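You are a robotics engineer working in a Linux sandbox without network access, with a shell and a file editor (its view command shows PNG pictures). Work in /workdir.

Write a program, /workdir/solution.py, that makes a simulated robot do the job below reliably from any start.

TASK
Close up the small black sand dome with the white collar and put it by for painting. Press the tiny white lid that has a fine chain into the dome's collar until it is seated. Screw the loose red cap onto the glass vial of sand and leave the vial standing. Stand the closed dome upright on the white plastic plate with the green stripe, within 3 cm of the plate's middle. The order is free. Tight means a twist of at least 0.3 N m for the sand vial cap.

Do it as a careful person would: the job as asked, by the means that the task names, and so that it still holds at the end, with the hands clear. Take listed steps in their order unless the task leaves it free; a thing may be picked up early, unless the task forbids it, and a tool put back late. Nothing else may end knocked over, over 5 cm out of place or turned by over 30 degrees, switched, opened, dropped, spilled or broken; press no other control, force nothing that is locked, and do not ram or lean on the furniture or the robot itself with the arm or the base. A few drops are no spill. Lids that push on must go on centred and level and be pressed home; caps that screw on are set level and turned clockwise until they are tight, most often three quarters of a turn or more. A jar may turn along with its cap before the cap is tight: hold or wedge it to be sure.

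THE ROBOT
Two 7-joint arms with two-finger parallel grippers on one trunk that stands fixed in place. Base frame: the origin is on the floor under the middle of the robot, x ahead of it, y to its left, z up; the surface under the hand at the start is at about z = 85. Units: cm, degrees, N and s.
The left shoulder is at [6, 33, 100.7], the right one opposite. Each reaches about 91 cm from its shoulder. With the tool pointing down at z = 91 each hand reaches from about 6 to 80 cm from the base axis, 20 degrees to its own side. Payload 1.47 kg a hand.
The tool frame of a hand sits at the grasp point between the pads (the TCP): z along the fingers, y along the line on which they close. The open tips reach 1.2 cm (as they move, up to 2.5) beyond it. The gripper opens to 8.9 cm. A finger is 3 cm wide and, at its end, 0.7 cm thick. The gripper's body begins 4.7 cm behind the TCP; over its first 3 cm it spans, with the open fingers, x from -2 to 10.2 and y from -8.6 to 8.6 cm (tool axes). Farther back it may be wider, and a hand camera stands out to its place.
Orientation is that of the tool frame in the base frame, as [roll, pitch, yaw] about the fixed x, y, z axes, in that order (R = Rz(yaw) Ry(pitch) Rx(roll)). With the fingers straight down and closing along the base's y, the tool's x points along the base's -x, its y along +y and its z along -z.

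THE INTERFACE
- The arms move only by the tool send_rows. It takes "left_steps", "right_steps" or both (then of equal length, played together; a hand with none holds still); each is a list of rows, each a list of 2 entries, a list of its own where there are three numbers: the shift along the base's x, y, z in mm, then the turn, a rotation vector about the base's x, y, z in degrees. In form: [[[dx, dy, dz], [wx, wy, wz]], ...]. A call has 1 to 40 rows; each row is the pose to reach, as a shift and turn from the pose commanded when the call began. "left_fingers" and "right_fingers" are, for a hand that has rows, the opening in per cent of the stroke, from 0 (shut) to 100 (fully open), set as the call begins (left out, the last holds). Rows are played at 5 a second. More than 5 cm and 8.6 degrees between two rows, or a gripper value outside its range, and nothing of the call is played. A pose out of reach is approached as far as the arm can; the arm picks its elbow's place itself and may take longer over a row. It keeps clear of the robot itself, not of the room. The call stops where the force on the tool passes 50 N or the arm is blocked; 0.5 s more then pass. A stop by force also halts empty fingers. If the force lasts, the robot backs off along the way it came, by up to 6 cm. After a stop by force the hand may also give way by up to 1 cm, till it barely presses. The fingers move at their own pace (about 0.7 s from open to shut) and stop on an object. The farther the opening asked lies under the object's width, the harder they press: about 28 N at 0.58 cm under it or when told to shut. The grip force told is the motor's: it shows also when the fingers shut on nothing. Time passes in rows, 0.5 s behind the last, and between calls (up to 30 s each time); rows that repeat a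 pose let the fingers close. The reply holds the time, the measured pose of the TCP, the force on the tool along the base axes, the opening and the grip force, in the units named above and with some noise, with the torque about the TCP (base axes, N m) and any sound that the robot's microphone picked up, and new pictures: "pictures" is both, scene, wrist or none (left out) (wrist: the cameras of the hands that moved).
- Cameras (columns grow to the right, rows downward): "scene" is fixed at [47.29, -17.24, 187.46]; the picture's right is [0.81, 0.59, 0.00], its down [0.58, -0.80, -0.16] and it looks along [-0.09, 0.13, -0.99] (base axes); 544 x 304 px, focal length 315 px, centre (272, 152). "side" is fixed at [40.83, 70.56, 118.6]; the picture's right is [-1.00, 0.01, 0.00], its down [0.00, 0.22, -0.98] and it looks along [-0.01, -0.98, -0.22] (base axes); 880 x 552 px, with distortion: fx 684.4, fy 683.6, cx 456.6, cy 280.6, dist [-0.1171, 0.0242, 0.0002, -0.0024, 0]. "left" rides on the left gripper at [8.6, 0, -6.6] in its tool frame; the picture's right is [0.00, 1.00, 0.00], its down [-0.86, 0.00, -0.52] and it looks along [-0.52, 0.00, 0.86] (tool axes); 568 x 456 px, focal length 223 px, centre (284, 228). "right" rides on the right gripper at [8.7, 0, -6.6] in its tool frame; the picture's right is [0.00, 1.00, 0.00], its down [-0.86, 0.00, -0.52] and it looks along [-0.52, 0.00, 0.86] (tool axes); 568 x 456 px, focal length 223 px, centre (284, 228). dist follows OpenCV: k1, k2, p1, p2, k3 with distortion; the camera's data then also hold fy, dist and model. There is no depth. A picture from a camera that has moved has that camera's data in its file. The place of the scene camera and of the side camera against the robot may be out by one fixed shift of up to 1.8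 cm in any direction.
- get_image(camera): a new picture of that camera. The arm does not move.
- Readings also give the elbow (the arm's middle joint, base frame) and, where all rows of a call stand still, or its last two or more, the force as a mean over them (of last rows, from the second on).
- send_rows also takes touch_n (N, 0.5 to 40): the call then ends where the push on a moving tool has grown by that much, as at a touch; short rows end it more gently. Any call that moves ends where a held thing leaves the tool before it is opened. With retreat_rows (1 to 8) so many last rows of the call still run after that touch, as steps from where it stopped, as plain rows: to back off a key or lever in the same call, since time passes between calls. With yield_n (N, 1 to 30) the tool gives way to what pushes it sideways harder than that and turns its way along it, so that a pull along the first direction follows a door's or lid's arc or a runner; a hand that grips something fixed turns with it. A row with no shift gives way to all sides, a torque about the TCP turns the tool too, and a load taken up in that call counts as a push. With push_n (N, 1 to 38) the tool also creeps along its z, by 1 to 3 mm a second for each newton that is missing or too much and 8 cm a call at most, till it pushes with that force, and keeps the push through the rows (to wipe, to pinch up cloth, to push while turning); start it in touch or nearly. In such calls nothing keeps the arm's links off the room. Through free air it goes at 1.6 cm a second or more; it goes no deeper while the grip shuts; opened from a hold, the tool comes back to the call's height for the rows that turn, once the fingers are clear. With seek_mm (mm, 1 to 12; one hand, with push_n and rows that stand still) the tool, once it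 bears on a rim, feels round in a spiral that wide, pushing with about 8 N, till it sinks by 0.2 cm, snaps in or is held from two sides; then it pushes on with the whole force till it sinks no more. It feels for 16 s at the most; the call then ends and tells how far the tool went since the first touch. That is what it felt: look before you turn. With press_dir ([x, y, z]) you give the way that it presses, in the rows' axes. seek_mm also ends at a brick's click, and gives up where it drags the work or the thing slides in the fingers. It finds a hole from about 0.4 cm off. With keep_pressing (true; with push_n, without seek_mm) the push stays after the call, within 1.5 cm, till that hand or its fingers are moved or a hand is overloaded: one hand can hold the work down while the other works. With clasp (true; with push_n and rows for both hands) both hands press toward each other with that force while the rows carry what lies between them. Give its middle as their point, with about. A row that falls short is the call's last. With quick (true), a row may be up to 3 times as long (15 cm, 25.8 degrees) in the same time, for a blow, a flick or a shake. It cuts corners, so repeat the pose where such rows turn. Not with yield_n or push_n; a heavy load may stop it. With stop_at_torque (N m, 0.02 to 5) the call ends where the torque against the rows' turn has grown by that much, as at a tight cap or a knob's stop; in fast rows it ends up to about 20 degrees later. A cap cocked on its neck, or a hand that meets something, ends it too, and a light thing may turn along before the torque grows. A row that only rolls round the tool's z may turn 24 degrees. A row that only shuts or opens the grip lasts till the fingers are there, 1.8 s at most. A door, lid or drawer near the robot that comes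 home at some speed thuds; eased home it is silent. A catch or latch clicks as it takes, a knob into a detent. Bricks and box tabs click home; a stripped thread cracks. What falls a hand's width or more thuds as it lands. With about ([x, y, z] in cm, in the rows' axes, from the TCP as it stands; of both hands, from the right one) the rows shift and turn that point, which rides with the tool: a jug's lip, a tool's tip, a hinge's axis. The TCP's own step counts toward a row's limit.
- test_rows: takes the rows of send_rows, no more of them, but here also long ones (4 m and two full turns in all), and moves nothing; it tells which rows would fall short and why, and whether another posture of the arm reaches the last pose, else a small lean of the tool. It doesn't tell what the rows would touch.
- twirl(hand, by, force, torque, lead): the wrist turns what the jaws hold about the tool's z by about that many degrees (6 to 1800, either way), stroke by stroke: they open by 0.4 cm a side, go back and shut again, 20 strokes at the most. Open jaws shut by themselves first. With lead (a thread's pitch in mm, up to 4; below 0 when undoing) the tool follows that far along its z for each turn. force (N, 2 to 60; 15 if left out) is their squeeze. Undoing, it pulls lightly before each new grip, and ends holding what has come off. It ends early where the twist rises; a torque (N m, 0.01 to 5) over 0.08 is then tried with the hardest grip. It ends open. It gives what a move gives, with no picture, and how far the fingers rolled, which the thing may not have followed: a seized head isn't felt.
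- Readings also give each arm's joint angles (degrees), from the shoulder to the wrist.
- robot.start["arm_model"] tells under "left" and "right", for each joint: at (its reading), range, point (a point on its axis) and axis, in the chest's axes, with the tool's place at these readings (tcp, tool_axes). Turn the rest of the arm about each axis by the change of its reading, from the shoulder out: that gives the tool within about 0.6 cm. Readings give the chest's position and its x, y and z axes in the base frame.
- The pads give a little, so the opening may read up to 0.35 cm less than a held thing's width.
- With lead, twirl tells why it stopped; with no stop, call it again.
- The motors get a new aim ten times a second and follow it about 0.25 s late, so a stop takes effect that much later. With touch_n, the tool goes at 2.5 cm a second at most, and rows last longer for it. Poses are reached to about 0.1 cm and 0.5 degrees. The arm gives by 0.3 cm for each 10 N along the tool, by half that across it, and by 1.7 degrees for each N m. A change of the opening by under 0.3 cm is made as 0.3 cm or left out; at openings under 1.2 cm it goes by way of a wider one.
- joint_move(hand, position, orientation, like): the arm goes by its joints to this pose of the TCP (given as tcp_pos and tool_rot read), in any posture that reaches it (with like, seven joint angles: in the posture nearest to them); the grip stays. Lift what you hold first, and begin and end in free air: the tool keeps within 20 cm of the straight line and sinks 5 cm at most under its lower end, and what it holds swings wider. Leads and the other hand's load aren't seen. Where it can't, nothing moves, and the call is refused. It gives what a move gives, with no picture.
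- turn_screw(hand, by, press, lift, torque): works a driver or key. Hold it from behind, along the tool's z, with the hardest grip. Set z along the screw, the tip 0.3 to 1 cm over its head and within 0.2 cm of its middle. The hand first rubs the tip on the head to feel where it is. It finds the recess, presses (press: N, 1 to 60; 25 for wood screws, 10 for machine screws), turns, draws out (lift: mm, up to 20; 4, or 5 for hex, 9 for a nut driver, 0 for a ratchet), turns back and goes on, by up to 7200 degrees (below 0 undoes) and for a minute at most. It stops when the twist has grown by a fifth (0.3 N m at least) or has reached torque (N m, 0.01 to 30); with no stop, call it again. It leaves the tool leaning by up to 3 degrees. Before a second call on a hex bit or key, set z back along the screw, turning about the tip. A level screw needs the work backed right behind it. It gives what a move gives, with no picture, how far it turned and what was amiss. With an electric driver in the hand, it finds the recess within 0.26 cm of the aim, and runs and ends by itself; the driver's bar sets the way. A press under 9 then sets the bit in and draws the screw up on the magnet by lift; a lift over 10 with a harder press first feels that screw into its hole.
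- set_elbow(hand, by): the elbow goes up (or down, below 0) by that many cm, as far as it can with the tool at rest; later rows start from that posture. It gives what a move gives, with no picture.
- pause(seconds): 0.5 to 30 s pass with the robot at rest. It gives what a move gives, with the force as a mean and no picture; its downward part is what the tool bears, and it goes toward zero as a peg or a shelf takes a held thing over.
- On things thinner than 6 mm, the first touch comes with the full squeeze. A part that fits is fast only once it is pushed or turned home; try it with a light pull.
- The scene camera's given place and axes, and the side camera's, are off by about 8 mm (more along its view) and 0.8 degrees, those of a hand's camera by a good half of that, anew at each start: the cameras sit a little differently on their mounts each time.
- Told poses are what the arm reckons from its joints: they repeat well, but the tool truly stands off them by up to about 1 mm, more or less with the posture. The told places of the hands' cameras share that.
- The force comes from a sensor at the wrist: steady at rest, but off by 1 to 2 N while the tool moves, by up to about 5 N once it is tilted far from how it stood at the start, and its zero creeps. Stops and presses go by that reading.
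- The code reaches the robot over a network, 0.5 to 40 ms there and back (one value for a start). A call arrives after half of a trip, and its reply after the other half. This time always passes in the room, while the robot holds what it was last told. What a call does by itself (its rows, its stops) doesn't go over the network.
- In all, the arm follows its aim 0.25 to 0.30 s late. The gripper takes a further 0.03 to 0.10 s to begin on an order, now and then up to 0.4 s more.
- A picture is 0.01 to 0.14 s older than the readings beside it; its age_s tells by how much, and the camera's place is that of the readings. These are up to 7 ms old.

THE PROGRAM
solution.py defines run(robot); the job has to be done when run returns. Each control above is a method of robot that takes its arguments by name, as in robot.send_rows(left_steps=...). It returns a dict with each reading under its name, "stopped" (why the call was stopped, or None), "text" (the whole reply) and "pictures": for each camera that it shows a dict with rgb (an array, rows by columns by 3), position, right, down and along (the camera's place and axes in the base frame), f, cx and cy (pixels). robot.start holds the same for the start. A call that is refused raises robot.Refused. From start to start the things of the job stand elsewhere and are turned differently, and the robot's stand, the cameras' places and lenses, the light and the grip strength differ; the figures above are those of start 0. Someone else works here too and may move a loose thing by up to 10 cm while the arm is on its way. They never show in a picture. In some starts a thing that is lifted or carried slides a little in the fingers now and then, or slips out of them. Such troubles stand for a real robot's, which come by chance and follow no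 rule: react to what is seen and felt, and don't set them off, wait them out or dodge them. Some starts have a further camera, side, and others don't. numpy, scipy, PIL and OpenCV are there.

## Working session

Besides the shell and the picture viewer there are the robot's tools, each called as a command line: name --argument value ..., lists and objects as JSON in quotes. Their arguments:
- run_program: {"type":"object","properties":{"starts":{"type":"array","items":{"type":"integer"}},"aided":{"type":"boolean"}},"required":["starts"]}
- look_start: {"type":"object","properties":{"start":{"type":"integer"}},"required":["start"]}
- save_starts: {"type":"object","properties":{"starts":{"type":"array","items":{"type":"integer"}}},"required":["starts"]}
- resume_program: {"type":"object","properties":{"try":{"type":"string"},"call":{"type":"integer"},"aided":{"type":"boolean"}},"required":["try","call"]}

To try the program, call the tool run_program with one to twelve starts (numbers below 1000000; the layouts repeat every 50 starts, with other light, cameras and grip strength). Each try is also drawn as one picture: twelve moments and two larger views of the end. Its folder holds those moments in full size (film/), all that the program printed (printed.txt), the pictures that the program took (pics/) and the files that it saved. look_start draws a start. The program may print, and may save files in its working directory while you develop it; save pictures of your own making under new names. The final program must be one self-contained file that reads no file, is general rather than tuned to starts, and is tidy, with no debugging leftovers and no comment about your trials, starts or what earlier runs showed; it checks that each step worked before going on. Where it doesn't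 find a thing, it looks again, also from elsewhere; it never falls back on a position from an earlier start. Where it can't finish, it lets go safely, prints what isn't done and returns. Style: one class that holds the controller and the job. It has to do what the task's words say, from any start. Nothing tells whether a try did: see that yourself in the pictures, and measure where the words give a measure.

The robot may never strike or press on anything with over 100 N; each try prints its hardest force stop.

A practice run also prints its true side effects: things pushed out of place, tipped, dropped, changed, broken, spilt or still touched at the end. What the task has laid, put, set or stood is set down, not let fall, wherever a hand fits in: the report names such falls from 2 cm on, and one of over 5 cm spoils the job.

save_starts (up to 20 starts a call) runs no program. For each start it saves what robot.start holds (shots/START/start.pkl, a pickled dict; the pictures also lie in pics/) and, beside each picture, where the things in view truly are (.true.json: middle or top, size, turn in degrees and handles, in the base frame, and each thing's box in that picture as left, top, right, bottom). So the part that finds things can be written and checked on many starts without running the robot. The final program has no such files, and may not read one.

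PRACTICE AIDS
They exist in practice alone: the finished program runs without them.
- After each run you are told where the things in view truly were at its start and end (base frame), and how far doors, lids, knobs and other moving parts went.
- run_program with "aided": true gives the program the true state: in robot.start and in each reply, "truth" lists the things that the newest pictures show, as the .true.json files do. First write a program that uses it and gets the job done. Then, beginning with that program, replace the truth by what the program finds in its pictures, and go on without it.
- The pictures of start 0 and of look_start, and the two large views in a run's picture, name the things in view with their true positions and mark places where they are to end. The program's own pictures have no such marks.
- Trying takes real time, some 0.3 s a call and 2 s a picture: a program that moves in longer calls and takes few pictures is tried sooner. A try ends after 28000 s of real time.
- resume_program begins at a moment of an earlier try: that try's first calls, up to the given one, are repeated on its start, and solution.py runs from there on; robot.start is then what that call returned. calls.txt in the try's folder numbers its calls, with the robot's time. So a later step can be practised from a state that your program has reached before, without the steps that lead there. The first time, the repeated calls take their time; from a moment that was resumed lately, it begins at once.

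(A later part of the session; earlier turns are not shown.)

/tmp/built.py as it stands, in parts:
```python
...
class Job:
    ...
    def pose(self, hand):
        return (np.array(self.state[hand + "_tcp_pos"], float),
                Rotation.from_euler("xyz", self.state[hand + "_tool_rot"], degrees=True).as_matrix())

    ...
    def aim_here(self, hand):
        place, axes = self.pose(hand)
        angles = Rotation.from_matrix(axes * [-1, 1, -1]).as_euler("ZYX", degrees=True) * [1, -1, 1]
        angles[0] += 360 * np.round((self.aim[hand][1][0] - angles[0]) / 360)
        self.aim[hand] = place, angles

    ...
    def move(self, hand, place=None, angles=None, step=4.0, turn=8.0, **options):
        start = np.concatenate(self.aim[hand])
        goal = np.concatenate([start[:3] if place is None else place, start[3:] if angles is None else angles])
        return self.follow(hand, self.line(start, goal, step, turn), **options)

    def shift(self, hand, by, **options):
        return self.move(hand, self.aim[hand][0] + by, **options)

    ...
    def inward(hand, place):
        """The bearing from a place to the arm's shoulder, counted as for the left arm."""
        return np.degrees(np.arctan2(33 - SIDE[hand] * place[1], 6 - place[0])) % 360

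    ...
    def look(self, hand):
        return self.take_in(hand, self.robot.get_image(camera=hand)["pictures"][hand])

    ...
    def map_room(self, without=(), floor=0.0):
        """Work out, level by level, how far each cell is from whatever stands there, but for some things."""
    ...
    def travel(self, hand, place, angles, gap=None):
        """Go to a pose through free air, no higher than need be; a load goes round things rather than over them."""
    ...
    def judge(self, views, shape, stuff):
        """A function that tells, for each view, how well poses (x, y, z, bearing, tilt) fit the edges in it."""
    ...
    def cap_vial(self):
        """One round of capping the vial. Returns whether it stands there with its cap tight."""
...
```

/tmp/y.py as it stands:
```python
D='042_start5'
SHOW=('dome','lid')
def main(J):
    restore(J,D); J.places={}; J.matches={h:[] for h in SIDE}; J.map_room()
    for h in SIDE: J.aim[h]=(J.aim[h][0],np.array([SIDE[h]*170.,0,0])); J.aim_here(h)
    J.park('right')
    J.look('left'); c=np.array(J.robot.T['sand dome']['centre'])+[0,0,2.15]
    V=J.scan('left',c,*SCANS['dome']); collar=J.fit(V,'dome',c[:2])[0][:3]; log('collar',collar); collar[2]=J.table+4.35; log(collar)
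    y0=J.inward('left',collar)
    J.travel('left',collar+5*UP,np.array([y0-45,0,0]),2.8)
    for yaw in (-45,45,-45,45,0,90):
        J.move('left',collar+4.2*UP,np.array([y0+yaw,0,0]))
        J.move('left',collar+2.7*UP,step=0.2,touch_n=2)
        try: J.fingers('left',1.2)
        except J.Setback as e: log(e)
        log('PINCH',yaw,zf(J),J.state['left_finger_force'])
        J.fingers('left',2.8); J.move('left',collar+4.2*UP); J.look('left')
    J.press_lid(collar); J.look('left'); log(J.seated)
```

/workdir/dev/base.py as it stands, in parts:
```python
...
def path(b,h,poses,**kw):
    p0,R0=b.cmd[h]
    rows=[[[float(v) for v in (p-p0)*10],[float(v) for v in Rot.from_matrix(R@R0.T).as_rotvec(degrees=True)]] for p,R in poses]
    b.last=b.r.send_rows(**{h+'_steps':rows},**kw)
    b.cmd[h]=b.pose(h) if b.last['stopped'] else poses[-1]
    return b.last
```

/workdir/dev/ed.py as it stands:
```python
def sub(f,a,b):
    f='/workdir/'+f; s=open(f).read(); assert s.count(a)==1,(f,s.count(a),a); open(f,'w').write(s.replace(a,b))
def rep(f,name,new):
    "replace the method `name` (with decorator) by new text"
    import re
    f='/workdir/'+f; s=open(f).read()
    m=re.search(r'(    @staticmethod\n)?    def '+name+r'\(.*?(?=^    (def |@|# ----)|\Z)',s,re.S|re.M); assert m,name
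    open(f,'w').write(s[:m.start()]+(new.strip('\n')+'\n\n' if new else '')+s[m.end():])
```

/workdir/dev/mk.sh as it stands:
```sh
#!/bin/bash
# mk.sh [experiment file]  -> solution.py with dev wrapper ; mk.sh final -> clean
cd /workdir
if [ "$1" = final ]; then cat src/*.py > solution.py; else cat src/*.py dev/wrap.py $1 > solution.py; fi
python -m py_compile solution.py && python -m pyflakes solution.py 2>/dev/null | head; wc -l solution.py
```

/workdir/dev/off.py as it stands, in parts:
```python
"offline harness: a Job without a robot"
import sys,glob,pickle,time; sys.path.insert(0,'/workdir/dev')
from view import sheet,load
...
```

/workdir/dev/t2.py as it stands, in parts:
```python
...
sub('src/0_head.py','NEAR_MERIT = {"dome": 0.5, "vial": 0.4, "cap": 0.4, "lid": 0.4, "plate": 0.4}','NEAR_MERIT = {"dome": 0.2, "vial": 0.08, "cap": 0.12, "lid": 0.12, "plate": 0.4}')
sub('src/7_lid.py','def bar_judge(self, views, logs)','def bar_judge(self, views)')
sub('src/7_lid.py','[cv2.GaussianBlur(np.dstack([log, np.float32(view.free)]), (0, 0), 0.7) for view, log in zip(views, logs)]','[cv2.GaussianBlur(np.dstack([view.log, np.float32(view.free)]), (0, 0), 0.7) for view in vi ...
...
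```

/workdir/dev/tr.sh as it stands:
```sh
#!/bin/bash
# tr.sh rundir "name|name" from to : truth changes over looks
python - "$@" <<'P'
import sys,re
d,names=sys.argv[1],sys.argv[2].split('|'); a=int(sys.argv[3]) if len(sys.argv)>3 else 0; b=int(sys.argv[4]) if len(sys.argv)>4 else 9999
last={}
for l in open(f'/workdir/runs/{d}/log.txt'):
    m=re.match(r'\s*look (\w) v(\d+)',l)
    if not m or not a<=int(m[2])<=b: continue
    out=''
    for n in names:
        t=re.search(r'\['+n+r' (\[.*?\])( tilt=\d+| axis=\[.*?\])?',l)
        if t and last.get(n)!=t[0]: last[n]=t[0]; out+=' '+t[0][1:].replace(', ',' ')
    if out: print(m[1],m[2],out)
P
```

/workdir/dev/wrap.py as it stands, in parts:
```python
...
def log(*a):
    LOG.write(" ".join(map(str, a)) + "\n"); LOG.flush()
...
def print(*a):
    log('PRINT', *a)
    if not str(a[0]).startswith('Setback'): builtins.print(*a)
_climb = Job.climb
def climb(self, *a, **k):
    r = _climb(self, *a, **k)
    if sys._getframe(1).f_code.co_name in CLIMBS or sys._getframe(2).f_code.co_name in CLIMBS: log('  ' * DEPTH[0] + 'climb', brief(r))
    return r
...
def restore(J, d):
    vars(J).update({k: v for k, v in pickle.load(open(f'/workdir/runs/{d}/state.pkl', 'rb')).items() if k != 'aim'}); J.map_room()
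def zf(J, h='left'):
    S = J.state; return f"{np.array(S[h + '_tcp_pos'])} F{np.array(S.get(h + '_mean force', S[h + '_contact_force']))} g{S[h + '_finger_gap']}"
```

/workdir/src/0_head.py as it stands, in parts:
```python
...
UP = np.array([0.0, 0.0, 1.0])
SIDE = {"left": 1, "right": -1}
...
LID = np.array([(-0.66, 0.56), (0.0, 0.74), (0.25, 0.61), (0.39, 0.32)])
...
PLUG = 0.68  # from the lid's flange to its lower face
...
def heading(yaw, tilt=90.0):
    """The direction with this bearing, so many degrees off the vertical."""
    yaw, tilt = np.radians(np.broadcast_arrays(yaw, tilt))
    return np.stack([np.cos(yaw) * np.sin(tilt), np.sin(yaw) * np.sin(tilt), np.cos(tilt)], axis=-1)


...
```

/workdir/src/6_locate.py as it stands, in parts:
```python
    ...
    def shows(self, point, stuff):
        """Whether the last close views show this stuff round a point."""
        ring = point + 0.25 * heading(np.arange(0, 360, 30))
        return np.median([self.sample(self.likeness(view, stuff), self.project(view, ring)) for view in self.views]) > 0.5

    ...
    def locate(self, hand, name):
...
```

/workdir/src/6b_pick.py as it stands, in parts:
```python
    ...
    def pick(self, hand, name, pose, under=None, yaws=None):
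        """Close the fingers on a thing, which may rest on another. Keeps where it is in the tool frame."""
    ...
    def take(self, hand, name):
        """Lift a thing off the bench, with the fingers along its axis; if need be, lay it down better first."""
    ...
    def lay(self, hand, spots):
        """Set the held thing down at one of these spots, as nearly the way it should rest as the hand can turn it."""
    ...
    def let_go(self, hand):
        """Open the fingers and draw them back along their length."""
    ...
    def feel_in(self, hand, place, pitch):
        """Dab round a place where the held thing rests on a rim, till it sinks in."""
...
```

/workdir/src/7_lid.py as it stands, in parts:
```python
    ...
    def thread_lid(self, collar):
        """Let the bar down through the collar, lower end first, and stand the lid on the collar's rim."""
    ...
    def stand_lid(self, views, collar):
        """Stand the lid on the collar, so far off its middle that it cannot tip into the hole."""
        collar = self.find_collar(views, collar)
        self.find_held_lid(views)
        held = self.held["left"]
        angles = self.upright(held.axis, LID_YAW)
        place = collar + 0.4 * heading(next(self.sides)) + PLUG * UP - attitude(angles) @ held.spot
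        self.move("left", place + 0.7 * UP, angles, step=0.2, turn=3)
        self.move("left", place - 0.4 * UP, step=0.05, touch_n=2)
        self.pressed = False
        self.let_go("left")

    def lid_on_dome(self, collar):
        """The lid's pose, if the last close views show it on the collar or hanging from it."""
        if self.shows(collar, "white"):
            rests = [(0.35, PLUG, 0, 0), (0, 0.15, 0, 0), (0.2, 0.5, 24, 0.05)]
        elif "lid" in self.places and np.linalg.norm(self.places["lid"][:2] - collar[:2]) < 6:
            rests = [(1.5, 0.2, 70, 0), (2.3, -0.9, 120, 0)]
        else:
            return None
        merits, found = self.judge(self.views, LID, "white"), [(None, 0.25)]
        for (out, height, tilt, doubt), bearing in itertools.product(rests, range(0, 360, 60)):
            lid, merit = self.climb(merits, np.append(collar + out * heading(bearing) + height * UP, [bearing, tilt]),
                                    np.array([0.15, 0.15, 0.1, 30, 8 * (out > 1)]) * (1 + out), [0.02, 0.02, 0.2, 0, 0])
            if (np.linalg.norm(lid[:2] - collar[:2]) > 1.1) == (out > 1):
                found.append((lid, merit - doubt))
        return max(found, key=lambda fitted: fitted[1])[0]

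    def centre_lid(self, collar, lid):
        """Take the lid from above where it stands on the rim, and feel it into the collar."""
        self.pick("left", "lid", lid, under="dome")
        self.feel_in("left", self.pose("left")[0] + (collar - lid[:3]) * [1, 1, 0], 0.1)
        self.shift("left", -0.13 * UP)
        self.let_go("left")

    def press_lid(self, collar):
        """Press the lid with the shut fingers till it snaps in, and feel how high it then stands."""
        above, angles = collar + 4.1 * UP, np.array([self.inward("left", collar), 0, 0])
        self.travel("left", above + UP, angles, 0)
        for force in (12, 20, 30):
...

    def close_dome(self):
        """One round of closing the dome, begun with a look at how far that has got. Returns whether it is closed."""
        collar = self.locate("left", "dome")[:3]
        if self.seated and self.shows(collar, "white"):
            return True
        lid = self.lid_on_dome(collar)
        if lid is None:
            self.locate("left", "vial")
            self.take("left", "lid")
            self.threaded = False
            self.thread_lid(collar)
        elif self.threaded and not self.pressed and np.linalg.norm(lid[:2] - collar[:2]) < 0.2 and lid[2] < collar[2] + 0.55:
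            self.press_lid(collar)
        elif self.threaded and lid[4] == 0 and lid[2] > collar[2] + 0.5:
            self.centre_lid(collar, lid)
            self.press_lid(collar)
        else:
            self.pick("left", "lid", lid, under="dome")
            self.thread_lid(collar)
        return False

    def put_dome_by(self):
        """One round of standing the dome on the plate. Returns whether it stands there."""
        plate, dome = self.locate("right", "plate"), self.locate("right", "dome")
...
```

```bash
cd /workdir; cat $(ls -d runs/043*)/log.txt | cut -c1-170
```

```text
look l v3 [ 56.6   8.3  95.7 280.   26.8 -13.8] [dome [55.7, 3.4, 87.2] tilt=0] [lid [55.8, 3.4, 89.7] tilt=35]
       set_elbow [-118  -30  140   82   20   75  121] [-125  -28  151   82   14   74  125] [18.3, 19.99, 124.52] 1.0
look l v6 [ 56.2   0.4  97.5 280.    0.    0. ] [dome [55.7, 3.4, 87.2] tilt=0] [lid [55.8, 3.4, 89.7] tilt=35]
       set_elbow [-118  -21  146   97   13   66   44] [-118  -21  146   97   13   66   44] [15.52, 21.4, 126.41] 0.8000000000000114
look l v9 [ 52.9   2.4  94.5 200.    0.    0. ] [dome [55.7, 3.4, 87.2] tilt=0] [lid [55.8, 3.4, 89.7] tilt=35]
       set_elbow [-122  -18  146   93   10   72  -38] [-122  -18  146   93   10   72  -38] [15.41, 23.5, 127.3] 0.7999999999999545
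look l v12 [ 54.2   6.   99.5 120.    0.    0. ] [dome [55.7, 3.4, 87.2] tilt=0] [lid [55.8, 3.4, 89.7] tilt=35]
       set_elbow [-130  -26  151   82   12   76 -120] [-130  -26  151   82   12   76 -120] [18.59, 21.7, 125.2] 0.8999999999999773
look l v15 [58.   5.3 99.5 40.   0.   0. ] [dome [55.7, 3.4, 87.2] tilt=0] [lid [55.8, 3.4, 89.7] tilt=35]
collar [55.75  3.34 89.42]
[55.75  3.34 89.37]
       set_elbow [-118  -27  141   91   18   68  -57] [-129  -24  155   91   11   67  -52] [17.9, 21.72, 125.49] 1.0
mv l #19 [55.75, 3.33, 92.05] [104.   0.   0.] F [0.3, 0.9, -0.8] Tz 0.02 g 2.81 0.0    
PINCH -45 [55.74  3.33 92.06] F[ 0.26  0.84 -0.66] g1.44 17.1
look l v23 [ 55.7   3.3  93.6 104.2   0.    0. ] [dome [55.7, 3.4, 87.2] tilt=0] [lid [55.7, 3.4, 89.7] tilt=25]
mv l #25 [55.8, 3.37, 92.07] [194.   0.   0.] F [0.2, 0.8, -0.6] Tz 0.01 g 2.85 0.1    
PINCH 45 [55.8   3.38 92.07] F[ 0.14  0.97 -0.52] g1.29 0.2
look l v29 [ 55.7   3.3  93.6 194.2   0.    0. ] [dome [55.7, 3.5, 87.2] tilt=0] [lid [55.7, 3.4, 89.6] tilt=24]
mv l #31 [55.76, 3.36, 92.07] [104.   0.   0.] F [0.2, 0.8, -0.8] Tz 0.02 g 2.77 0.1    
PINCH -45 [55.77  3.37 92.08] F[ 0.3   0.86 -0.84] g1.44 16.8
look l v35 [ 55.7   3.3  93.6 104.2   0.    0. ] [dome [55.7, 3.5, 87.2] tilt=0] [lid [55.7, 3.4, 89.6] tilt=20]
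mv l #37 [55.78, 3.35, 92.06] [194.   0.   0.] F [0.4, 1.1, -0.7] Tz 0.02 g 2.85 0.1    
PINCH 45 [55.77  3.35 92.09] F[ 0.35  1.12 -0.41] g1.29 0.6
look l v41 [ 55.7   3.3  93.6 194.2   0.    0. ] [dome [55.7, 3.5, 87.2] tilt=0] [lid [55.7, 3.4, 89.6] tilt=21]
mv l #43 [55.77, 3.38, 92.04] [149.   0.   0.] F [0.3, 0.9, -0.7] Tz 0.01 g 2.77 0.1    
      STOP 44 stopped in row 5 (left hand): the held thing left the tool; the commanded pose is now the measured one
mv l #44 [55.77, 3.39, 92.08] [149.   0.   0.] F [0.4, 0.7, -0.3] Tz 0.02 g 1.29 1.7 stop [-119  -28  143   93   18   65  -12] [ 55.7   3.3  92.1 149.2   0.    0. ] clock
left_tcp_pos: [55.77, 3.39, 92.08]
left_tool_rot: [179.7, 0.2, -30.8]
left_contact_force: [0.4, 0.7, -0.3]
left_mean force: [0.28, 0.82, -0.21]
left_ft_torque: [-0.12, 0.09, 0.02]
left_fi
stopped in row 5 (left hand): the held thing left the tool; the commanded pose is now the measured one
PINCH 0 [55.77  3.39 92.08] F[ 0.28  0.82 -0.21] g1.29 1.7
look l v47 [ 55.7   3.3  93.6 149.2   0.2   0.3] [dome [55.7, 3.5, 87.2] tilt=0] [lid [55.7, 3.5, 89.6] tilt=22]
mv l #49 [55.79, 3.32, 92.0] [239.   0.   0.] F [0.2, 0.6, -0.5] Tz 0.02 g 2.85 0.1    
PINCH 90 [55.76  3.32 92.1 ] F[ 0.16  0.84 -0.53] g1.44 17.3
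look l v53 [ 55.7   3.3  93.6 239.2   0.    0. ] [dome [55.8, 3.5, 87.2] tilt=0] [lid [55.8, 3.5, 89.3] tilt=0]
>press_lid([55.75  3.34 89.37]) #53 t=546
       set_elbow [-118  -27  142   91   17   68  -11] [-128  -24  154   91   11   67   -7] [17.81, 21.59, 125.46] 1.0
      HEARD snap
  mv l #57 [55.84, 3.29, 92.44] [149.  -0.  -0.] F [0.3, 1.4, 0.3] Tz 0.01 g 0.0 21.2 stop   
  mv l #60 [55.68, 3.38, 92.46] [149.   0.   0.] F [0.0, 0.9, 0.2] Tz 0.01 g 0.0 21.1 stop   
look l v62 [ 55.7   3.4  96.5 149.2   0.2   0. ] [dome [55.8, 3.4, 87.2] tilt=0] [lid [55.8, 3.4, 89.2] tilt=0]
True
RSS 204 CPU 1.790882468
```

```bash
cd /workdir; cat > /tmp/x.py <<'E'
SHOW=('dome','lid')
def main(J):
    restore(J,D); J.places={}; J.matches={h:[] for h in SIDE}; J.map_room()
    for h in SIDE: J.aim[h]=(J.aim[h][0],np.array([SIDE[h]*170.,0,0])); J.aim_here(h)
    J.look('left'); collar=np.array(J.robot.T['sand dome']['centre'])+[0.03,-0.03,2.15]
    y0=J.inward('left',collar)
    J.travel('left',collar+5*UP,np.array([y0,0,0]),0)
    for f in (2,4,8,12,20):
        J.move('left',collar+4.1*UP,step=0.4,hold=3)
        J.move('left',collar,step=0.1,touch_n=f)
        J.shift('left',1.2*UP); J.look('left')
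E
(echo "D='042_start5'"; cat /tmp/x.py) > /tmp/y.py; dev/mk.sh /tmp/y.py
```

```text
1313 solution.py
```

resume_program --try "042_start5" --call 181 --aided true

```text
start 5: the program ran to its end; ended at 497 s after 24 calls; force stops 0; side effects: none; picture: runs/044_start5/film.png
truly, at the start (base frame, cm): sand dome middle [57.2, -5.8, 87.2], turned 63.0 degrees; sand vial middle [51.2, -13.2, 88.3], turned -29.0 degrees; styrene plate middle [44.3, -27.5, 85.2], turned -175.0 degrees; sand vial cap middle [56.0, -23.0, 85.5], turned -90.0 degrees; pin vice middle [61.7, -15.3, 85.4], turned 84.0 degrees; fine paint brush middle [64.9, -27.4, 85.3], turned 82.0 degrees
truly, at the end (base frame, cm): sand dome middle [55.8, 3.4, 87.2], turned 40.0 degrees; sand vial middle [51.2, -13.2, 88.3], turned -29.0 degrees; styrene plate middle [44.3, -27.5, 85.2], turned -175.0 degrees; chained dome lid middle [55.8, 3.4, 89.3], turned 9.0 degrees; brass wire offcut middle [61.0, -3.5, 85.2], turned -88.0 degrees; ruled memo pad middle [69.7, 13.5, 85.2], turned -128.0 degrees; steam dome middle [74.5, 10.6, 89.4], turned -124.0 degrees; pin vice middle [61.7, -15.3, 85.4], turned 84.0 degrees; red marking pen middle [68.7, 22.6, 85.3], turned 136.0 degrees; sand vial cap middle [56.0, -23.0, 85.5], turned -90.0 degrees; small parts bag middle [72.4, 21.4, 85.2]; glue cap middle [77.2, 18.7, 92.0], turned -78.0 degrees; cement brush cap middle [80.6, 13.7, 88.3], turned -94.0 degrees; glue bottle middle [77.2, 18.7, 89.1], turned -78.0 degrees; cement bottle middle [80.6, 13.7, 86.9], turned -94.0 degrees; engine black jar lid middle [75.0, -18.0, 88.8], turned -90.0 degrees
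```

```bash
cd /workdir; cat $(ls -d runs/044*)/log.txt | grep -v set_elbow | cut -c1-170
```

```text
look l v1 [ 56.6   8.3  95.7 280.   26.8 -13.8] [dome [55.7, 3.4, 87.2] tilt=0] [lid [55.8, 3.4, 89.7] tilt=35]
mv l #6 [55.75, 3.39, 92.8] [149.   0.   0.] F [0.3, 1.3, -0.5] Tz 0.03 g 0.0 22.7 stop   
look l v8 [ 55.8   3.4  94.  149.2   0.1   0.3] [dome [55.7, 3.4, 87.2] tilt=0] [lid [55.8, 3.4, 89.7] tilt=26]
mv l #10 [55.74, 3.31, 92.83] [149.  -0.   0.] F [-0.1, 0.7, 0.2] Tz 0.01 g 0.0 21.9 stop   
look l v12 [ 55.7   3.3  94.  149.2  -0.    0.3] [dome [55.7, 3.4, 87.2] tilt=0] [lid [55.8, 3.4, 89.6] tilt=26]
mv l #14 [55.78, 3.4, 92.8] [149.  -0.   0.] F [-0.3, 0.9, 0.2] Tz 0.01 g 0.0 22.6 stop   
look l v16 [ 55.8   3.4  94.  149.2  -0.4   0.4] [dome [55.7, 3.4, 87.2] tilt=0] [lid [55.8, 3.4, 89.6] tilt=26]
mv l #18 [55.78, 3.33, 92.82] [149.  -0.   0.] F [0.2, 1.3, 1.6] Tz 0.01 g 0.0 22.1 stop   
look l v20 [ 55.8   3.3  94.  149.1  -0.1   0.3] [dome [55.7, 3.4, 87.2] tilt=0] [lid [55.8, 3.3, 89.6] tilt=26]
mv l #22 [55.9, 3.14, 92.84] [149.  -1.   1.] F [-0.1, 1.1, 1.6] Tz 0.02 g 0.0 22.9 stop   
look l v24 [ 55.9   3.1  94.  149.   -1.2   0.6] [dome [55.8, 3.4, 87.2] tilt=0] [lid [55.8, 3.4, 89.3] tilt=0]
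RSS 183 CPU 1.041847399
```

```bash
cd /workdir; cat > /tmp/x.py <<'E'
SHOW=('dome','lid')
def main(J):
    restore(J,D); J.places={}; J.matches={h:[] for h in SIDE}; J.map_room()
    for h in SIDE: J.aim[h]=(J.aim[h][0],np.array([SIDE[h]*170.,0,0])); J.aim_here(h)
    J.look('left'); collar=np.array(J.robot.T['sand dome']['centre'])+[0.03,-0.03,2.15]
    y0=J.inward('left',collar)
    J.travel('left',collar+5*UP,np.array([y0,0,0]),0)
    for f in (12,12):
        J.move('left',collar+4.1*UP,step=0.4,hold=3)
        J.move('left',collar,step=0.1,touch_n=2)
        J.state=J.robot.send_rows(left_steps=[[[0,0,0],[0,0,0]]]*3,push_n=f,seek_mm=3); J.aim_here('left'); log(zf(J),J.state['clock'],J.state['stopped'],J.state['text'][-400:])
        J.shift('left',1.2*UP); J.look('left')
E
(echo "D='042_start5'"; cat /tmp/x.py) > /tmp/y.py; dev/mk.sh /tmp/y.py
```

```text
1314 solution.py
```

resume_program --try "042_start5" --call 181 --aided true

```text
start 5: the program ran to its end; ended at 511 s after 14 calls; force stops 0; side effects: none; picture: runs/045_start5/film.png
truly, at the start (base frame, cm): sand dome middle [57.2, -5.8, 87.2], turned 63.0 degrees; sand vial middle [51.2, -13.2, 88.3], turned -29.0 degrees; styrene plate middle [44.3, -27.5, 85.2], turned -175.0 degrees; sand vial cap middle [56.0, -23.0, 85.5], turned -90.0 degrees; pin vice middle [61.7, -15.3, 85.4], turned 84.0 degrees; fine paint brush middle [64.9, -27.4, 85.3], turned 82.0 degrees
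truly, at the end (base frame, cm): sand dome middle [55.7, 4.2, 87.2], turned 42.0 degrees; sand vial middle [51.2, -13.2, 88.3], turned -29.0 degrees; styrene plate middle [44.3, -27.5, 85.2], turned -175.0 degrees; chained dome lid middle [55.8, 4.2, 89.6], turned 8.0 degrees; brass wire offcut middle [61.0, -3.5, 85.2], turned -88.0 degrees; ruled memo pad middle [69.7, 13.5, 85.2], turned -128.0 degrees; steam dome middle [74.5, 10.6, 89.4], turned -124.0 degrees; pin vice middle [61.7, -15.3, 85.4], turned 84.0 degrees; red marking pen middle [68.7, 22.6, 85.3], turned 136.0 degrees; small parts bag middle [72.4, 21.4, 85.2]; sand vial cap middle [56.0, -23.0, 85.5], turned -90.0 degrees; glue cap middle [77.2, 18.7, 92.0], turned -78.0 degrees; glue bottle middle [77.2, 18.7, 89.1], turned -78.0 degrees; cement brush cap middle [80.6, 13.7, 88.3], turned -94.0 degrees; cement bottle middle [80.6, 13.7, 86.9], turned -94.0 degrees; weathering wash bottle cap middle [84.3, 11.1, 93.0], turned -98.0 degrees
```

```bash
cd /workdir; cat $(ls -d runs/045*)/log.txt | grep -v "set_elbow\|^left_\|^right_\|^chest" | cut -c1-370
```

```text
look l v1 [ 56.6   8.3  95.7 280.   26.8 -13.8] [dome [55.7, 3.4, 87.2] tilt=0] [lid [55.8, 3.4, 89.7] tilt=35]
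mv l #6 [55.76, 3.36, 92.81] [149.  -0.   0.] F [0.0, 1.1, -0.2] Tz 0.01 g 0.0 22.5 stop   
[55.81  3.66 92.76] F[-0.09  0.84  7.24] g0.0 488.9 None 6, -0.01, -0.02]
left joints allow a turn about the tool's z of: [170.0, -210.0]
the left tool went since the first touch: [-0.04, 0.35, -0.02]
look l v9 [ 55.8   3.7  94.  148.4  -0.5   0.3] [dome [55.8, 3.8, 87.2] tilt=0] [lid [55.8, 3.8, 89.6] tilt=25]
mv l #11 [55.72, 3.58, 92.82] [149.  -0.   0.] F [0.5, 0.8, -0.4] Tz 0.01 g 0.0 23.1 stop   
[55.71  3.8  92.76] F[0.03 0.93 7.3 ] g0.0 509.9 None .0, -0.02]
left joints allow a turn about the tool's z of: [170.0, -210.0]
the left tool went since the first touch: [-0.05, 0.3, -0.02]
look l v14 [ 55.7   3.8  94.  148.5  -0.3   0.3] [dome [55.7, 4.2, 87.2] tilt=0] [lid [55.8, 4.2, 89.6] tilt=24]
RSS 183 CPU 1.03930174
```

```bash
cd /workdir; for s in 0 2 11 13 14 22; do echo "$s: $(grep -A40 '>feel_in(left' runs/042_start$s/log.txt | awk '/>let_go/{exit} /mv l/{n++} END{print n}') dabs; $(grep -m1 '>centre_lid' runs/042_start$s/log.txt | tr -s ' ' | cut -c1-90); $(grep -A8 '>press_lid' runs/042_start$s/log.txt | grep 'mv l' | awk '{print $6}' | tr '\n' ' ')"; n=$(grep -m1 '>centre_lid' runs/042_start$s/log.txt | sed 's/.*#\([0-9]*\).*/\1/'); dev/tr.sh 042_start$s "dome|lid" $((n-3)) $n | head -1; done
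```

```text
0: 1 dabs;  >centre_lid([36.93 4.95 89.39],[ 37.01 5.4 90.13 -47.87 0. ]) #120 t=301; 92.45] 92.45] 
l 118  dome [37.0 4.9 87.2] tilt=0 lid [37.0 5.3 89.8] tilt=0
2: 7 dabs;  >centre_lid([37.36 6.42 89.43],[ 37.39 6.82 90.16 100.34 0. ]) #99 t=259; 92.5] 92.51] 
l 97  dome [37.3 6.5 87.2] tilt=0 lid [37.3 6.9 89.8] tilt=0
11: 1 dabs;  >centre_lid([39.62 -3.47 89.34],[ 39.45 -3.13 90.03 156.62 0. ]) #98 t=255; 92.41] 92.42] 
l 95  dome [39.7 -3.4 87.2] tilt=0 lid [39.5 -3.1 89.8] tilt=0
13: 5 dabs;  >centre_lid([43.86 -2.4 89.39],[ 43.66 -2.05 90.08 150.69 0. ]) #88 t=249; 92.42] 92.43] 
l 86  dome [43.8 -2.5 87.2] tilt=0 lid [43.6 -2.1 89.8] tilt=0
14:  dabs; ; 92.85] 92.42] 92.45] 
l 3  dome [31.0 1.3 87.2] tilt=0 lid [63.6 16.3 86.0] tilt=76
22: 5 dabs;  >centre_lid([ 45.08 -11.51 89.41],[ 45.02 -11.25 90.14 28.66 0. ]) #93 t=255; 92.45] 92.46] 
l 91  dome [45.0 -11.7 87.2] tilt=0 lid [45.0 -11.3 89.8] tilt=0
```

```bash
cd /workdir; cat > /tmp/e.py <<'E'
import sys; sys.path.insert(0,'/workdir/dev')
from ed import *
f='src/7_lid.py'
rep(f,'lid_on_dome','''
    def lid_on_dome(self, collar, covered):
        """The lid's pose, if the last close views show it on the collar or hanging from it."""
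        if covered:
            rests, found = [(0.35, PLUG, 0)], []
        elif "lid" in self.places and np.linalg.norm(self.places["lid"][:2] - collar[:2]) < 6:
            rests, found = [(1.5, 0.2, 70), (2.3, -0.9, 120)], [(None, 0.25)]
        else:
            return None
        merits = self.judge(self.views, LID, "white")
        for (out, height, tilt), bearing in itertools.product(rests, range(0, 360, 60)):
            lid, merit = self.climb(merits, np.append(collar + out * heading(bearing) + height * UP, [bearing, tilt]),
                                    np.array([0.15, 0.15, 0.1, 30, 8 * (out > 1)]) * (1 + out), [0.02, 0.02, 0.2, 0, 0])
            if covered or np.linalg.norm(lid[:2] - collar[:2]) > 1.1:
                found.append((lid, merit))
        return max(found, key=lambda fitted: fitted[1])[0]
''')
rep(f,'centre_lid','''
    def centre_lid(self, collar, lid):
        """Take the lid from above where it stands on the rim, and feel it into the collar."""
        try:
            self.pick("left", "lid", lid, under="dome")
            self.feel_in("left", self.pose("left")[0] + (collar - lid[:3]) * [1, 1, 0], 0.1)
            self.shift("left", -0.13 * UP)
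        except self.Setback as trouble:
            print(f"The lid may have tipped into the collar already: {trouble}")
        self.let_go("left")
''')
rep(f,'close_dome','''
    def close_dome(self):
        """One round of closing the dome, begun with a look at how far that has got. Returns whether it is closed."""
        collar = self.locate("left", "dome")[:3]
        covered = self.shows(collar, "white")
        if covered and self.seated:
            return True
        lid = self.lid_on_dome(collar, covered)
        if lid is None:
            self.locate("left", "vial")
            self.take("left", "lid")
            self.threaded = False
            self.thread_lid(collar)
        elif covered and self.threaded and not self.pressed:
            self.centre_lid(collar, lid)
            self.press_lid(collar)
        else:
            self.pressed = False
            self.pick("left", "lid", lid - [0, 0, 0.15 * covered, 0, 0], under="dome",
                      yaws=[50 + next(self.sides) / 2] if covered else None)
            self.thread_lid(collar)
        return False
''')
sub(f,'''        self.pressed = False
        self.let_go("left")''','''        self.let_go("left")''')
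sub(f,'''            self.threaded = False
''','''            self.threaded = self.pressed = False
''')
sub('dev/wrap.py',"startswith('Setback')","startswith(('Setback','The lid may'))")
E
python /tmp/e.py; dev/mk.sh
```

```text
1304 solution.py
```

run_program --starts '[1,5,11,13,14,22]' --aided true

```text
start 1: the program ran to its end; ended at 610 s after 247 calls; force stops 0; side effects: none; picture: runs/046_start1/film.png
truly, at the start (base frame, cm): sand dome middle [55.9, 11.8, 87.2], turned -68.0 degrees; sand vial middle [49.5, -14.3, 88.3], turned 123.0 degrees; styrene plate middle [42.0, 5.5, 85.2], turned 64.0 degrees; sand vial cap middle [56.0, -13.0, 85.5], turned -90.0 degrees; brass wire offcut middle [61.0, 6.5, 85.2], turned -88.0 degrees; pin vice middle [61.7, -5.3, 85.4], turned 84.0 degrees; fine paint brush middle [64.9, -17.4, 85.3], turned 82.0 degrees; soft dusting brush middle [69.5, -19.0, 85.5], turned 96.0 degrees; sanding block middle [66.0, -35.0, 86.5], turned -82.0 degrees
truly, at the end (base frame, cm): sand dome middle [42.0, 5.6, 87.5], turned -76.0 degrees; sand vial middle [49.3, -14.4, 88.3], turned 123.0 degrees; styrene plate middle [42.0, 5.5, 85.2], turned 64.0 degrees; sand vial cap middle [49.3, -14.4, 91.4], turned -82.0 degrees; needle file middle [61.7, 43.5, 85.1], turned -86.0 degrees; chained dome lid middle [42.0, 5.6, 89.5], turned -106.0 degrees; sanding block middle [66.0, -35.0, 86.5], turned -82.0 degrees; lid chain toggle middle [41.9, 5.4, 86.5], turned to 0.2 degrees (shut 0.0, open 110.0)
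truly, parts that move: lid chain toggle turns from 0 (shut) to 110 (open) degrees: -9.2 at the start, -32.4 to 8.3 on the way, 0.2 at the end; smokebox door turns from 0 (shut) to 100 (open) degrees: 0 at the start, 0 to 0 on the way, 0 at the end; near coupling rod turns from 0 (shut) to 360 (open) degrees: 0 at the start, 0 to 0 on the way, 0 at the end; parts box lid turns from 0 (shut) to 105 (open) degrees: -0 at the start, -0 to -0 on the way, -0 at the end; first lid chain link turns from 0 (shut) to 110 (open) degrees: -46.3 at the start, -51.4 to -46.2 on the way, -46.2 at the end; second lid chain link turns from 0 (shut) to 110 (open) degrees: -0 at the start, -0 to -0 on the way, -0 at the end; third lid chain link turns from 0 (shut) to 110 (open) degrees: 0 at the start, -0.2 to 0 on the way, -0 at the end
All done.

start 5: the program ran to its end; ended at 912 s after 380 calls; force stops 0; side effects: sand vial tipped; sand vial was pushed out of place; picture: runs/046_start5/film.png
truly, at the start (base frame, cm): sand dome middle [57.2, -5.8, 87.2], turned 63.0 degrees; sand vial middle [51.2, -13.2, 88.3], turned -29.0 degrees; styrene plate middle [44.3, -27.5, 85.2], turned -175.0 degrees; sand vial cap middle [56.0, -23.0, 85.5], turned -90.0 degrees; pin vice middle [61.7, -15.3, 85.4], turned 84.0 degrees; fine paint brush middle [64.9, -27.4, 85.3], turned 82.0 degrees
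truly, at the end (base frame, cm): sand dome middle [44.3, -27.6, 87.5], turned 65.0 degrees; sand vial middle [38.0, -5.2, 86.4], turned 10.0 degrees; styrene plate middle [44.3, -27.5, 85.2], turned -175.0 degrees; chained dome lid middle [44.3, -27.5, 89.5], turned 167.0 degrees; sand vial cap middle [38.1, -17.9, 85.5], turned 87.0 degrees; needle file middle [61.7, 33.5, 85.1], turned -86.0 degrees; lid blank middle [63.0, 44.0, 85.5], turned -90.0 degrees; sanding block middle [66.0, -45.0, 86.5], turned -82.0 degrees; lid blank middle [64.5, 48.5, 85.5], turned -90.0 degrees; raw lid casting middle [63.0, 53.5, 85.7], turned -90.0 degrees; fine paint brush middle [64.9, -27.4, 85.3], turned 82.0 degrees
truly, parts that move: lid chain toggle turns from 0 (shut) to 110 (open) degrees: -9.2 at the start, -23.6 to 64.1 on the way, 0.2 at the end; smokebox door turns from 0 (shut) to 100 (open) degrees: 0 at the start, 0 to 0 on the way, 0 at the end; leading wheels turns from 0 (shut) to 360 (open) degrees: -0 at the start, -0 to -0 on the way, -0 at the end; parts box lid turns from 0 (shut) to 105 (open) degrees: -0 at the start, -0 to -0 on the way, -0 at the end; second lid chain link turns from 0 (shut) to 110 (open) degrees: -0.1 at the start, -0.2 to 0.4 on the way, -0.1 at the end
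Not done: the vial's cap is not tight.

start 11: the program ran to its end; ended at 675 s after 295 calls; force stops 0; side effects: none; picture: runs/046_start11/film.png
truly, at the start (base frame, cm): sand dome middle [39.6, -3.4, 87.2], turned 10.0 degrees; sand vial middle [47.6, -8.1, 88.3], turned -149.0 degrees; styrene plate middle [36.7, -29.1, 85.2], turned 84.0 degrees; brass wire offcut middle [56.0, -3.5, 85.2], turned -88.0 degrees; sand vial cap middle [51.0, -23.0, 85.5], turned -90.0 degrees; pin vice middle [56.7, -15.3, 85.4], turned 84.0 degrees; ruled memo pad middle [64.7, 13.5, 85.2], turned -128.0 degrees; steam dome middle [69.4, 10.6, 89.4], turned -124.0 degrees; red marking pen middle [63.7, 22.6, 85.3], turned 136.0 degrees; lid chain toggle middle [66.9, 15.4, 85.6], turned to -9.2 degrees (shut 0.0, open 110.0); needle file middle [56.7, 33.5, 85.1], turned -86.0 degrees; chained dome lid middle [68.6, 16.3, 86.0], turned 19.0 degrees; glue cap middle [72.2, 18.7, 92.0], turned -78.0 degrees; fine paint brush middle [59.9, -27.3, 85.3], turned 82.0 degrees; small parts bag middle [67.4, 21.4, 85.2]; glue bottle middle [72.2, 18.7, 89.1], turned -78.0 degrees
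truly, at the end (base frame, cm): sand dome middle [36.5, -29.2, 87.5], turned 10.0 degrees; sand vial middle [47.4, -8.1, 88.3], turned -151.0 degrees; styrene plate middle [36.7, -29.1, 85.2], turned 84.0 degrees; chained dome lid middle [36.5, -29.1, 89.5], turned -113.0 degrees; lid chain toggle middle [36.4, -29.3, 86.6], turned to -46.0 degrees (shut 0.0, open 110.0); needle file middle [56.7, 33.5, 85.1], turned -86.0 degrees; sanding block middle [61.0, -45.0, 86.5], turned -82.0 degrees; fine paint brush middle [59.9, -27.3, 85.3], turned 82.0 degrees; silicone lid mould middle [63.0, 35.0, 86.6], turned -90.0 degrees; sand vial cap middle [47.4, -8.1, 91.4], turned -92.0 degrees; soft dusting brush middle [64.5, -29.0, 85.5], turned 96.0 degrees; pin vice middle [56.7, -15.3, 85.4], turned 84.0 degrees; mixing cup middle [61.0, 62.5, 87.4], turned -90.0 degrees
truly, parts that move: lid chain toggle turns from 0 (shut) to 110 (open) degrees: -9.2 at the start, -48.7 to 19.4 on the way, -46 at the end; parts box lid turns from 0 (shut) to 105 (open) degrees: -0 at the start, -0 to -0 on the way, -0 at the end; smokebox door turns from 0 (shut) to 100 (open) degrees: 0 at the start, 0 to 0 on the way, 0 at the end; locomotive bell turns from 0 (shut) to 50 (open) degrees: 0 at the start, 0 to 0 on the way, 0 at the end; leading wheels turns from 0 (shut) to 360 (open) degrees: -0 at the start, -0 to -0 on the way, -0 at the end
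All done.

start 13: the program ran to its end; ended at 1262 s after 552 calls; force stops 0; side effects: none; picture: runs/046_start13/film.png
truly, at the start (base frame, cm): sand dome middle [43.7, -2.2, 87.2], turned -51.0 degrees; sand vial middle [38.8, -17.7, 88.3], turned -37.0 degrees; styrene plate middle [40.7, -28.8, 85.2], turned -92.0 degrees; steam dome middle [69.4, 15.6, 89.4], turned -124.0 degrees; ruled memo pad middle [64.7, 18.5, 85.2], turned -128.0 degrees; glue cap middle [72.2, 23.7, 92.0], turned -78.0 degrees; pin vice middle [56.7, -10.3, 85.4], turned 84.0 degrees; chained dome lid middle [68.6, 21.3, 86.0], turned 19.0 degrees; red marking pen middle [63.7, 27.6, 85.3], turned 136.0 degrees; cement brush cap middle [75.6, 18.7, 88.3], turned -94.0 degrees; weathering wash bottle cap middle [79.3, 16.1, 93.0], turned -98.0 degrees; glue bottle middle [72.2, 23.7, 89.1], turned -78.0 degrees; small parts bag middle [67.4, 26.4, 85.2]; sand vial cap middle [51.0, -18.0, 85.5], turned -90.0 degrees; primer can cap middle [84.3, 11.2, 97.6], turned -98.0 degrees; cement bottle middle [75.6, 18.7, 86.9], turned -94.0 degrees
truly, at the end (base frame, cm): sand dome middle [40.7, -28.8, 87.5], turned -49.0 degrees; sand vial middle [52.8, -27.0, 88.3], turned -32.0 degrees; styrene plate middle [40.7, -28.8, 85.2], turned -92.0 degrees; chained dome lid middle [40.7, -28.8, 89.5], turned 142.0 degrees; sand vial cap middle [52.8, -27.0, 91.4], turned 146.0 degrees; needle file middle [56.7, 38.5, 85.1], turned -86.0 degrees; lid blank middle [58.0, 49.0, 85.5], turned -90.0 degrees; sanding block middle [61.0, -40.0, 86.5], turned -82.0 degrees; silicone lid mould middle [63.0, 40.0, 86.6], turned -90.0 degrees; lid blank middle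 [59.5, 53.5, 85.5], turned -90.0 degrees; raw lid casting middle [58.0, 58.5, 85.7], turned -90.0 degrees; fine paint brush middle [60.0, -22.3, 85.3], turned 82.0 degrees; part-a bottle cap middle [71.5, 50.0, 95.8], turned -80.0 degrees; red marking pen middle [63.7, 27.6, 85.3], turned 136.0 degrees; raw lid casting middle [59.5, 62.5, 85.7], turned -90.0 degrees
truly, parts that move: parts box lid turns from 0 (shut) to 105 (open) degrees: -0 at the start, -0 to -0 on the way, -0 at the end; smokebox door turns from 0 (shut) to 100 (open) degrees: 0 at the start, 0 to 0 on the way, 0 at the end; first driving wheels turns from 0 (shut) to 360 (open) degrees: -0 at the start, -0 to -0 on the way, -0 at the end; leading wheels turns from 0 (shut) to 360 (open) degrees: -0 at the start, -0 to -0 on the way, -0 at the end; lid chain toggle turns from 0 (shut) to 110 (open) degrees: -9.2 at the start, -51.3 to 110 on the way, -41.5 at the end; first lid chain link turns from 0 (shut) to 110 (open) degrees: -45.7 at the start, -67.5 to -45.7 on the way, -48 at the end; second lid chain link turns from 0 (shut) to 110 (open) degrees: -0 at the start, -8.6 to 0.1 on the way, 0 at the end; bench lamp switch turns from -24 (shut) to 24 (open) degrees: 24 at the start, 24 to 24 on the way, 24 at the end
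All done.

start 14: the program ran to its end; ended at 916 s after 396 calls; force stops 0; side effects: none; picture: runs/046_start14/film.png
truly, at the start (base frame, cm): sand dome middle [31.0, 1.3, 87.2], turned -70.0 degrees; sand vial middle [34.0, -19.1, 88.3], turned 54.0 degrees; styrene plate middle [36.2, -12.1, 85.2], turned -3.0 degrees; sand vial cap middle [46.0, -23.0, 85.5], turned -90.0 degrees; brass wire offcut middle [51.0, -3.5, 85.2], turned -88.0 degrees; pin vice middle [51.7, -15.3, 85.4], turned 84.0 degrees; fine paint brush middle [54.9, -27.3, 85.3], turned 82.0 degrees; soft dusting brush middle [59.5, -29.0, 85.5], turned 96.0 degrees; ruled memo pad middle [59.7, 13.5, 85.2], turned -128.0 degrees; steam dome middle [64.4, 10.6, 89.4], turned -124.0 degrees; engine black jar lid middle [65.0, -18.0, 88.8], turned -90.0 degrees; lid chain toggle middle [61.9, 15.4, 85.6], turned to -9.2 degrees (shut 0.0, open 110.0); sanding block middle [56.0, -45.0, 86.5], turned -82.0 degrees; red marking pen middle [58.7, 22.6, 85.3], turned 136.0 degrees; chained dome lid middle [63.6, 16.3, 86.0], turned 19.0 degrees; engine black paint jar middle [65.0, -18.0, 87.0], turned -90.0 degrees
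truly, at the end (base frame, cm): sand dome middle [36.2, -12.1, 87.5], turned -72.0 degrees; sand vial middle [33.9, -19.1, 88.3], turned 53.0 degrees; styrene plate middle [36.2, -12.1, 85.2], turned -3.0 degrees; sand vial cap middle [33.9, -19.1, 91.4], turned -96.0 degrees; needle file middle [51.7, 33.5, 85.1], turned -86.0 degrees; sanding block middle [56.0, -45.0, 86.5], turned -82.0 degrees; chained dome lid middle [36.2, -12.2, 89.5], turned -33.0 degrees; fine paint brush middle [54.9, -27.3, 85.3], turned 82.0 degrees; silicone lid mould middle [58.0, 35.0, 86.6], turned -90.0 degrees; lid chain toggle middle [36.5, -12.2, 86.7], turned to -0.2 degrees (shut 0.0, open 110.0); part-a bottle cap middle [66.5, 45.0, 95.8], turned -80.0 degrees; soft dusting brush middle [59.5, -29.0, 85.5], turned 96.0 degrees; pin vice middle [51.7, -15.3, 85.4], turned 84.0 degrees; part-b bottle cap middle [68.0, 51.5, 95.8], turned -80.0 degrees; mixing cup middle [56.0, 62.5, 87.4], turned -90.0 degrees; stirring stick middle [60.0, 53.5, 85.1], turned -82.0 degrees
truly, parts that move: lid chain toggle turns from 0 (shut) to 110 (open) degrees: -9.2 at the start, -31 to 19.7 on the way, -0.2 at the end; parts box lid turns from 0 (shut) to 105 (open) degrees: -0 at the start, -0 to -0 on the way, -0 at the end; leading wheels turns from 0 (shut) to 360 (open) degrees: -0 at the start, -0 to -0 on the way, -0 at the end; first driving wheels turns from 0 (shut) to 360 (open) degrees: -0 at the start, -0 to -0 on the way, -0 at the end; smokebox door turns from 0 (shut) to 100 (open) degrees: 0 at the start, 0 to 0 on the way, 0 at the end
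All done.

start 22: the program ran to its end; ended at 628 s after 255 calls; force stops 0; side effects: none; picture: runs/046_start22/film.png
truly, at the start (base frame, cm): sand dome middle [45.0, -11.7, 87.2], turned 112.0 degrees; sand vial middle [43.0, -21.8, 88.3], turned 51.0 degrees; styrene plate middle [36.9, 1.2, 85.2], turned 113.0 degrees; brass wire offcut middle [56.0, -3.5, 85.2], turned -88.0 degrees; sand vial cap middle [51.0, -23.0, 85.5], turned -90.0 degrees; pin vice middle [56.7, -15.3, 85.4], turned 84.0 degrees
truly, at the end (base frame, cm): sand dome middle [37.0, 1.2, 87.5], turned 115.0 degrees; sand vial middle [43.1, -21.7, 88.3], turned 51.0 degrees; styrene plate middle [36.9, 1.2, 85.2], turned 113.0 degrees; sand vial cap middle [43.1, -21.7, 91.4], turned -95.0 degrees; needle file middle [56.7, 33.5, 85.1], turned -86.0 degrees; lid blank middle [58.0, 44.0, 85.5], turned -90.0 degrees; sanding block middle [61.0, -45.0, 86.5], turned -82.0 degrees; lid blank middle [59.5, 48.5, 85.5], turned -90.0 degrees; raw lid casting middle [58.0, 53.5, 85.7], turned -90.0 degrees; fine paint brush middle [60.0, -27.3, 85.3], turned 82.0 degrees; silicone lid mould middle [63.0, 35.0, 86.6], turned -90.0 degrees; raw lid casting middle [59.5, 57.5, 85.7], turned -90.0 degrees; part-a bottle cap middle [71.5, 45.0, 95.8], turned -80.0 degrees; soft dusting brush middle [64.5, -29.0, 85.5], turned 96.0 degrees; pin vice middle [56.7, -15.3, 85.4], turned 84.0 degrees; mixing cup middle [61.0, 62.5, 87.4], turned -90.0 degrees
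truly, parts that move: parts box lid turns from 0 (shut) to 105 (open) degrees: -0 at the start, -0 to -0 on the way, -0 at the end; smokebox door turns from 0 (shut) to 100 (open) degrees: 0 at the start, 0 to 0 on the way, 0 at the end; leading wheels turns from 0 (shut) to 360 (open) degrees: -0 at the start, -0 to -0 on the way, -0 at the end; lid chain toggle turns from 0 (shut) to 110 (open) degrees: -9.2 at the start, -12.1 to 23.1 on the way, 6.7 at the end; first lid chain link turns from 0 (shut) to 110 (open) degrees: -43.4 at the start, -43.6 to -43.4 on the way, -43.4 at the end
All done.
```

```bash
cd /workdir; cat > dev/ov.sh <<'E'
#!/bin/bash
for d in /workdir/runs/$1_start*; do echo "== $(basename $d): $(grep "PRINT\|^>[cp]\|HEARD\|>make_way\|^RSS\|<tug\|>lay(" $d/log.txt | sed 's/^ *//; s/>close_dome() /D/; s/>cap_vial() /V/; s/>put_dome_by() /P/; s/ t=[0-9]*//; s/<tug = \(.\).*/tug\1/; s/PRINT //; s/; the commanded.*//; s/>lay(.*#/lay#/; s/stopped in row [0-9]* //' | tr '\n' ' ')"; done
E
chmod +x dev/ov.sh; dev/ov.sh 046
```

```text
== 046_start1: D#27 tugT D#82 HEARD snap D#112 V#120 V#190 P#196 lay#224 P#228 All done. RSS 300 CPU 81.27226176 
== 046_start11: D#26 tugT D#83 HEARD snap D#134 V#142 V#223 P#229 lay#265 P#270 All done. RSS 298 CPU 82.108062586 
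== 046_start13: D#23 Setback: (left hand): the held thing left the tool D#57 lay#87 tugF tugF tugF tugF tugF Setback: the bar does not go through the collar lay#251 D#258 tugT D#312 The lid may have tipped into the collar already: the fingers missed the lid HEARD snap D#337 V#345 >make_way() #353 lay#381 V#385 Setback: something is in the way of the vial lay#413 V#417 V#498 P#504 lay#532 P#536 All done. RSS 298 CPU 152.962322751 
== 046_start14: D#24 tugT D#85 The lid may have tipped into the collar already: the opening was not found D#151 D#179 The lid may have tipped into the collar already: (left hand): the held thing left the tool D#208 Setback: (left hand): the held thing left the tool HEARD snap D#224 The lid may have tipped into the collar already: the fingers missed the lid D#248 V#257 V#337 P#343 lay#375 P#379 All done. RSS 297 CPU 89.845897693 
== 046_start22: D#26 tugT D#83 HEARD snap D#112 V#120 >make_way() #126 lay#149 V#153 V#226 P#232 All done. RSS 300 CPU 95.184580579 
== 046_start5: D#24 Setback: (left hand): the held thing left the tool D#65 lay#101 tugT D#145 The lid may have tipped into the collar already: (left hand): the held thing left the tool HEARD snap D#173 V#181 >make_way() #188 lay#215 Setback: (right hand): the held thing left the tool V#218 Setback: the fingers missed the vial lay#249 V#253 Setback: the vial has been moved lay#285 V#289 Setback: the left hand fell short Setback: the left hand fell short Setback: the left hand fell short Setback: the left hand fell short Setback: the left hand fell short Setback: the left hand fell short Setback: the left hand fell short Setback: the left hand fell short Setback: the left hand fell short Setback: the left hand fell short Setback: the left hand fell short Setback: the left hand fell short Setback: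 the left hand fell short P#323 lay#359 P#363 Not done: the vial's cap is not tight. RSS 300 CPU 137.901894334 
```

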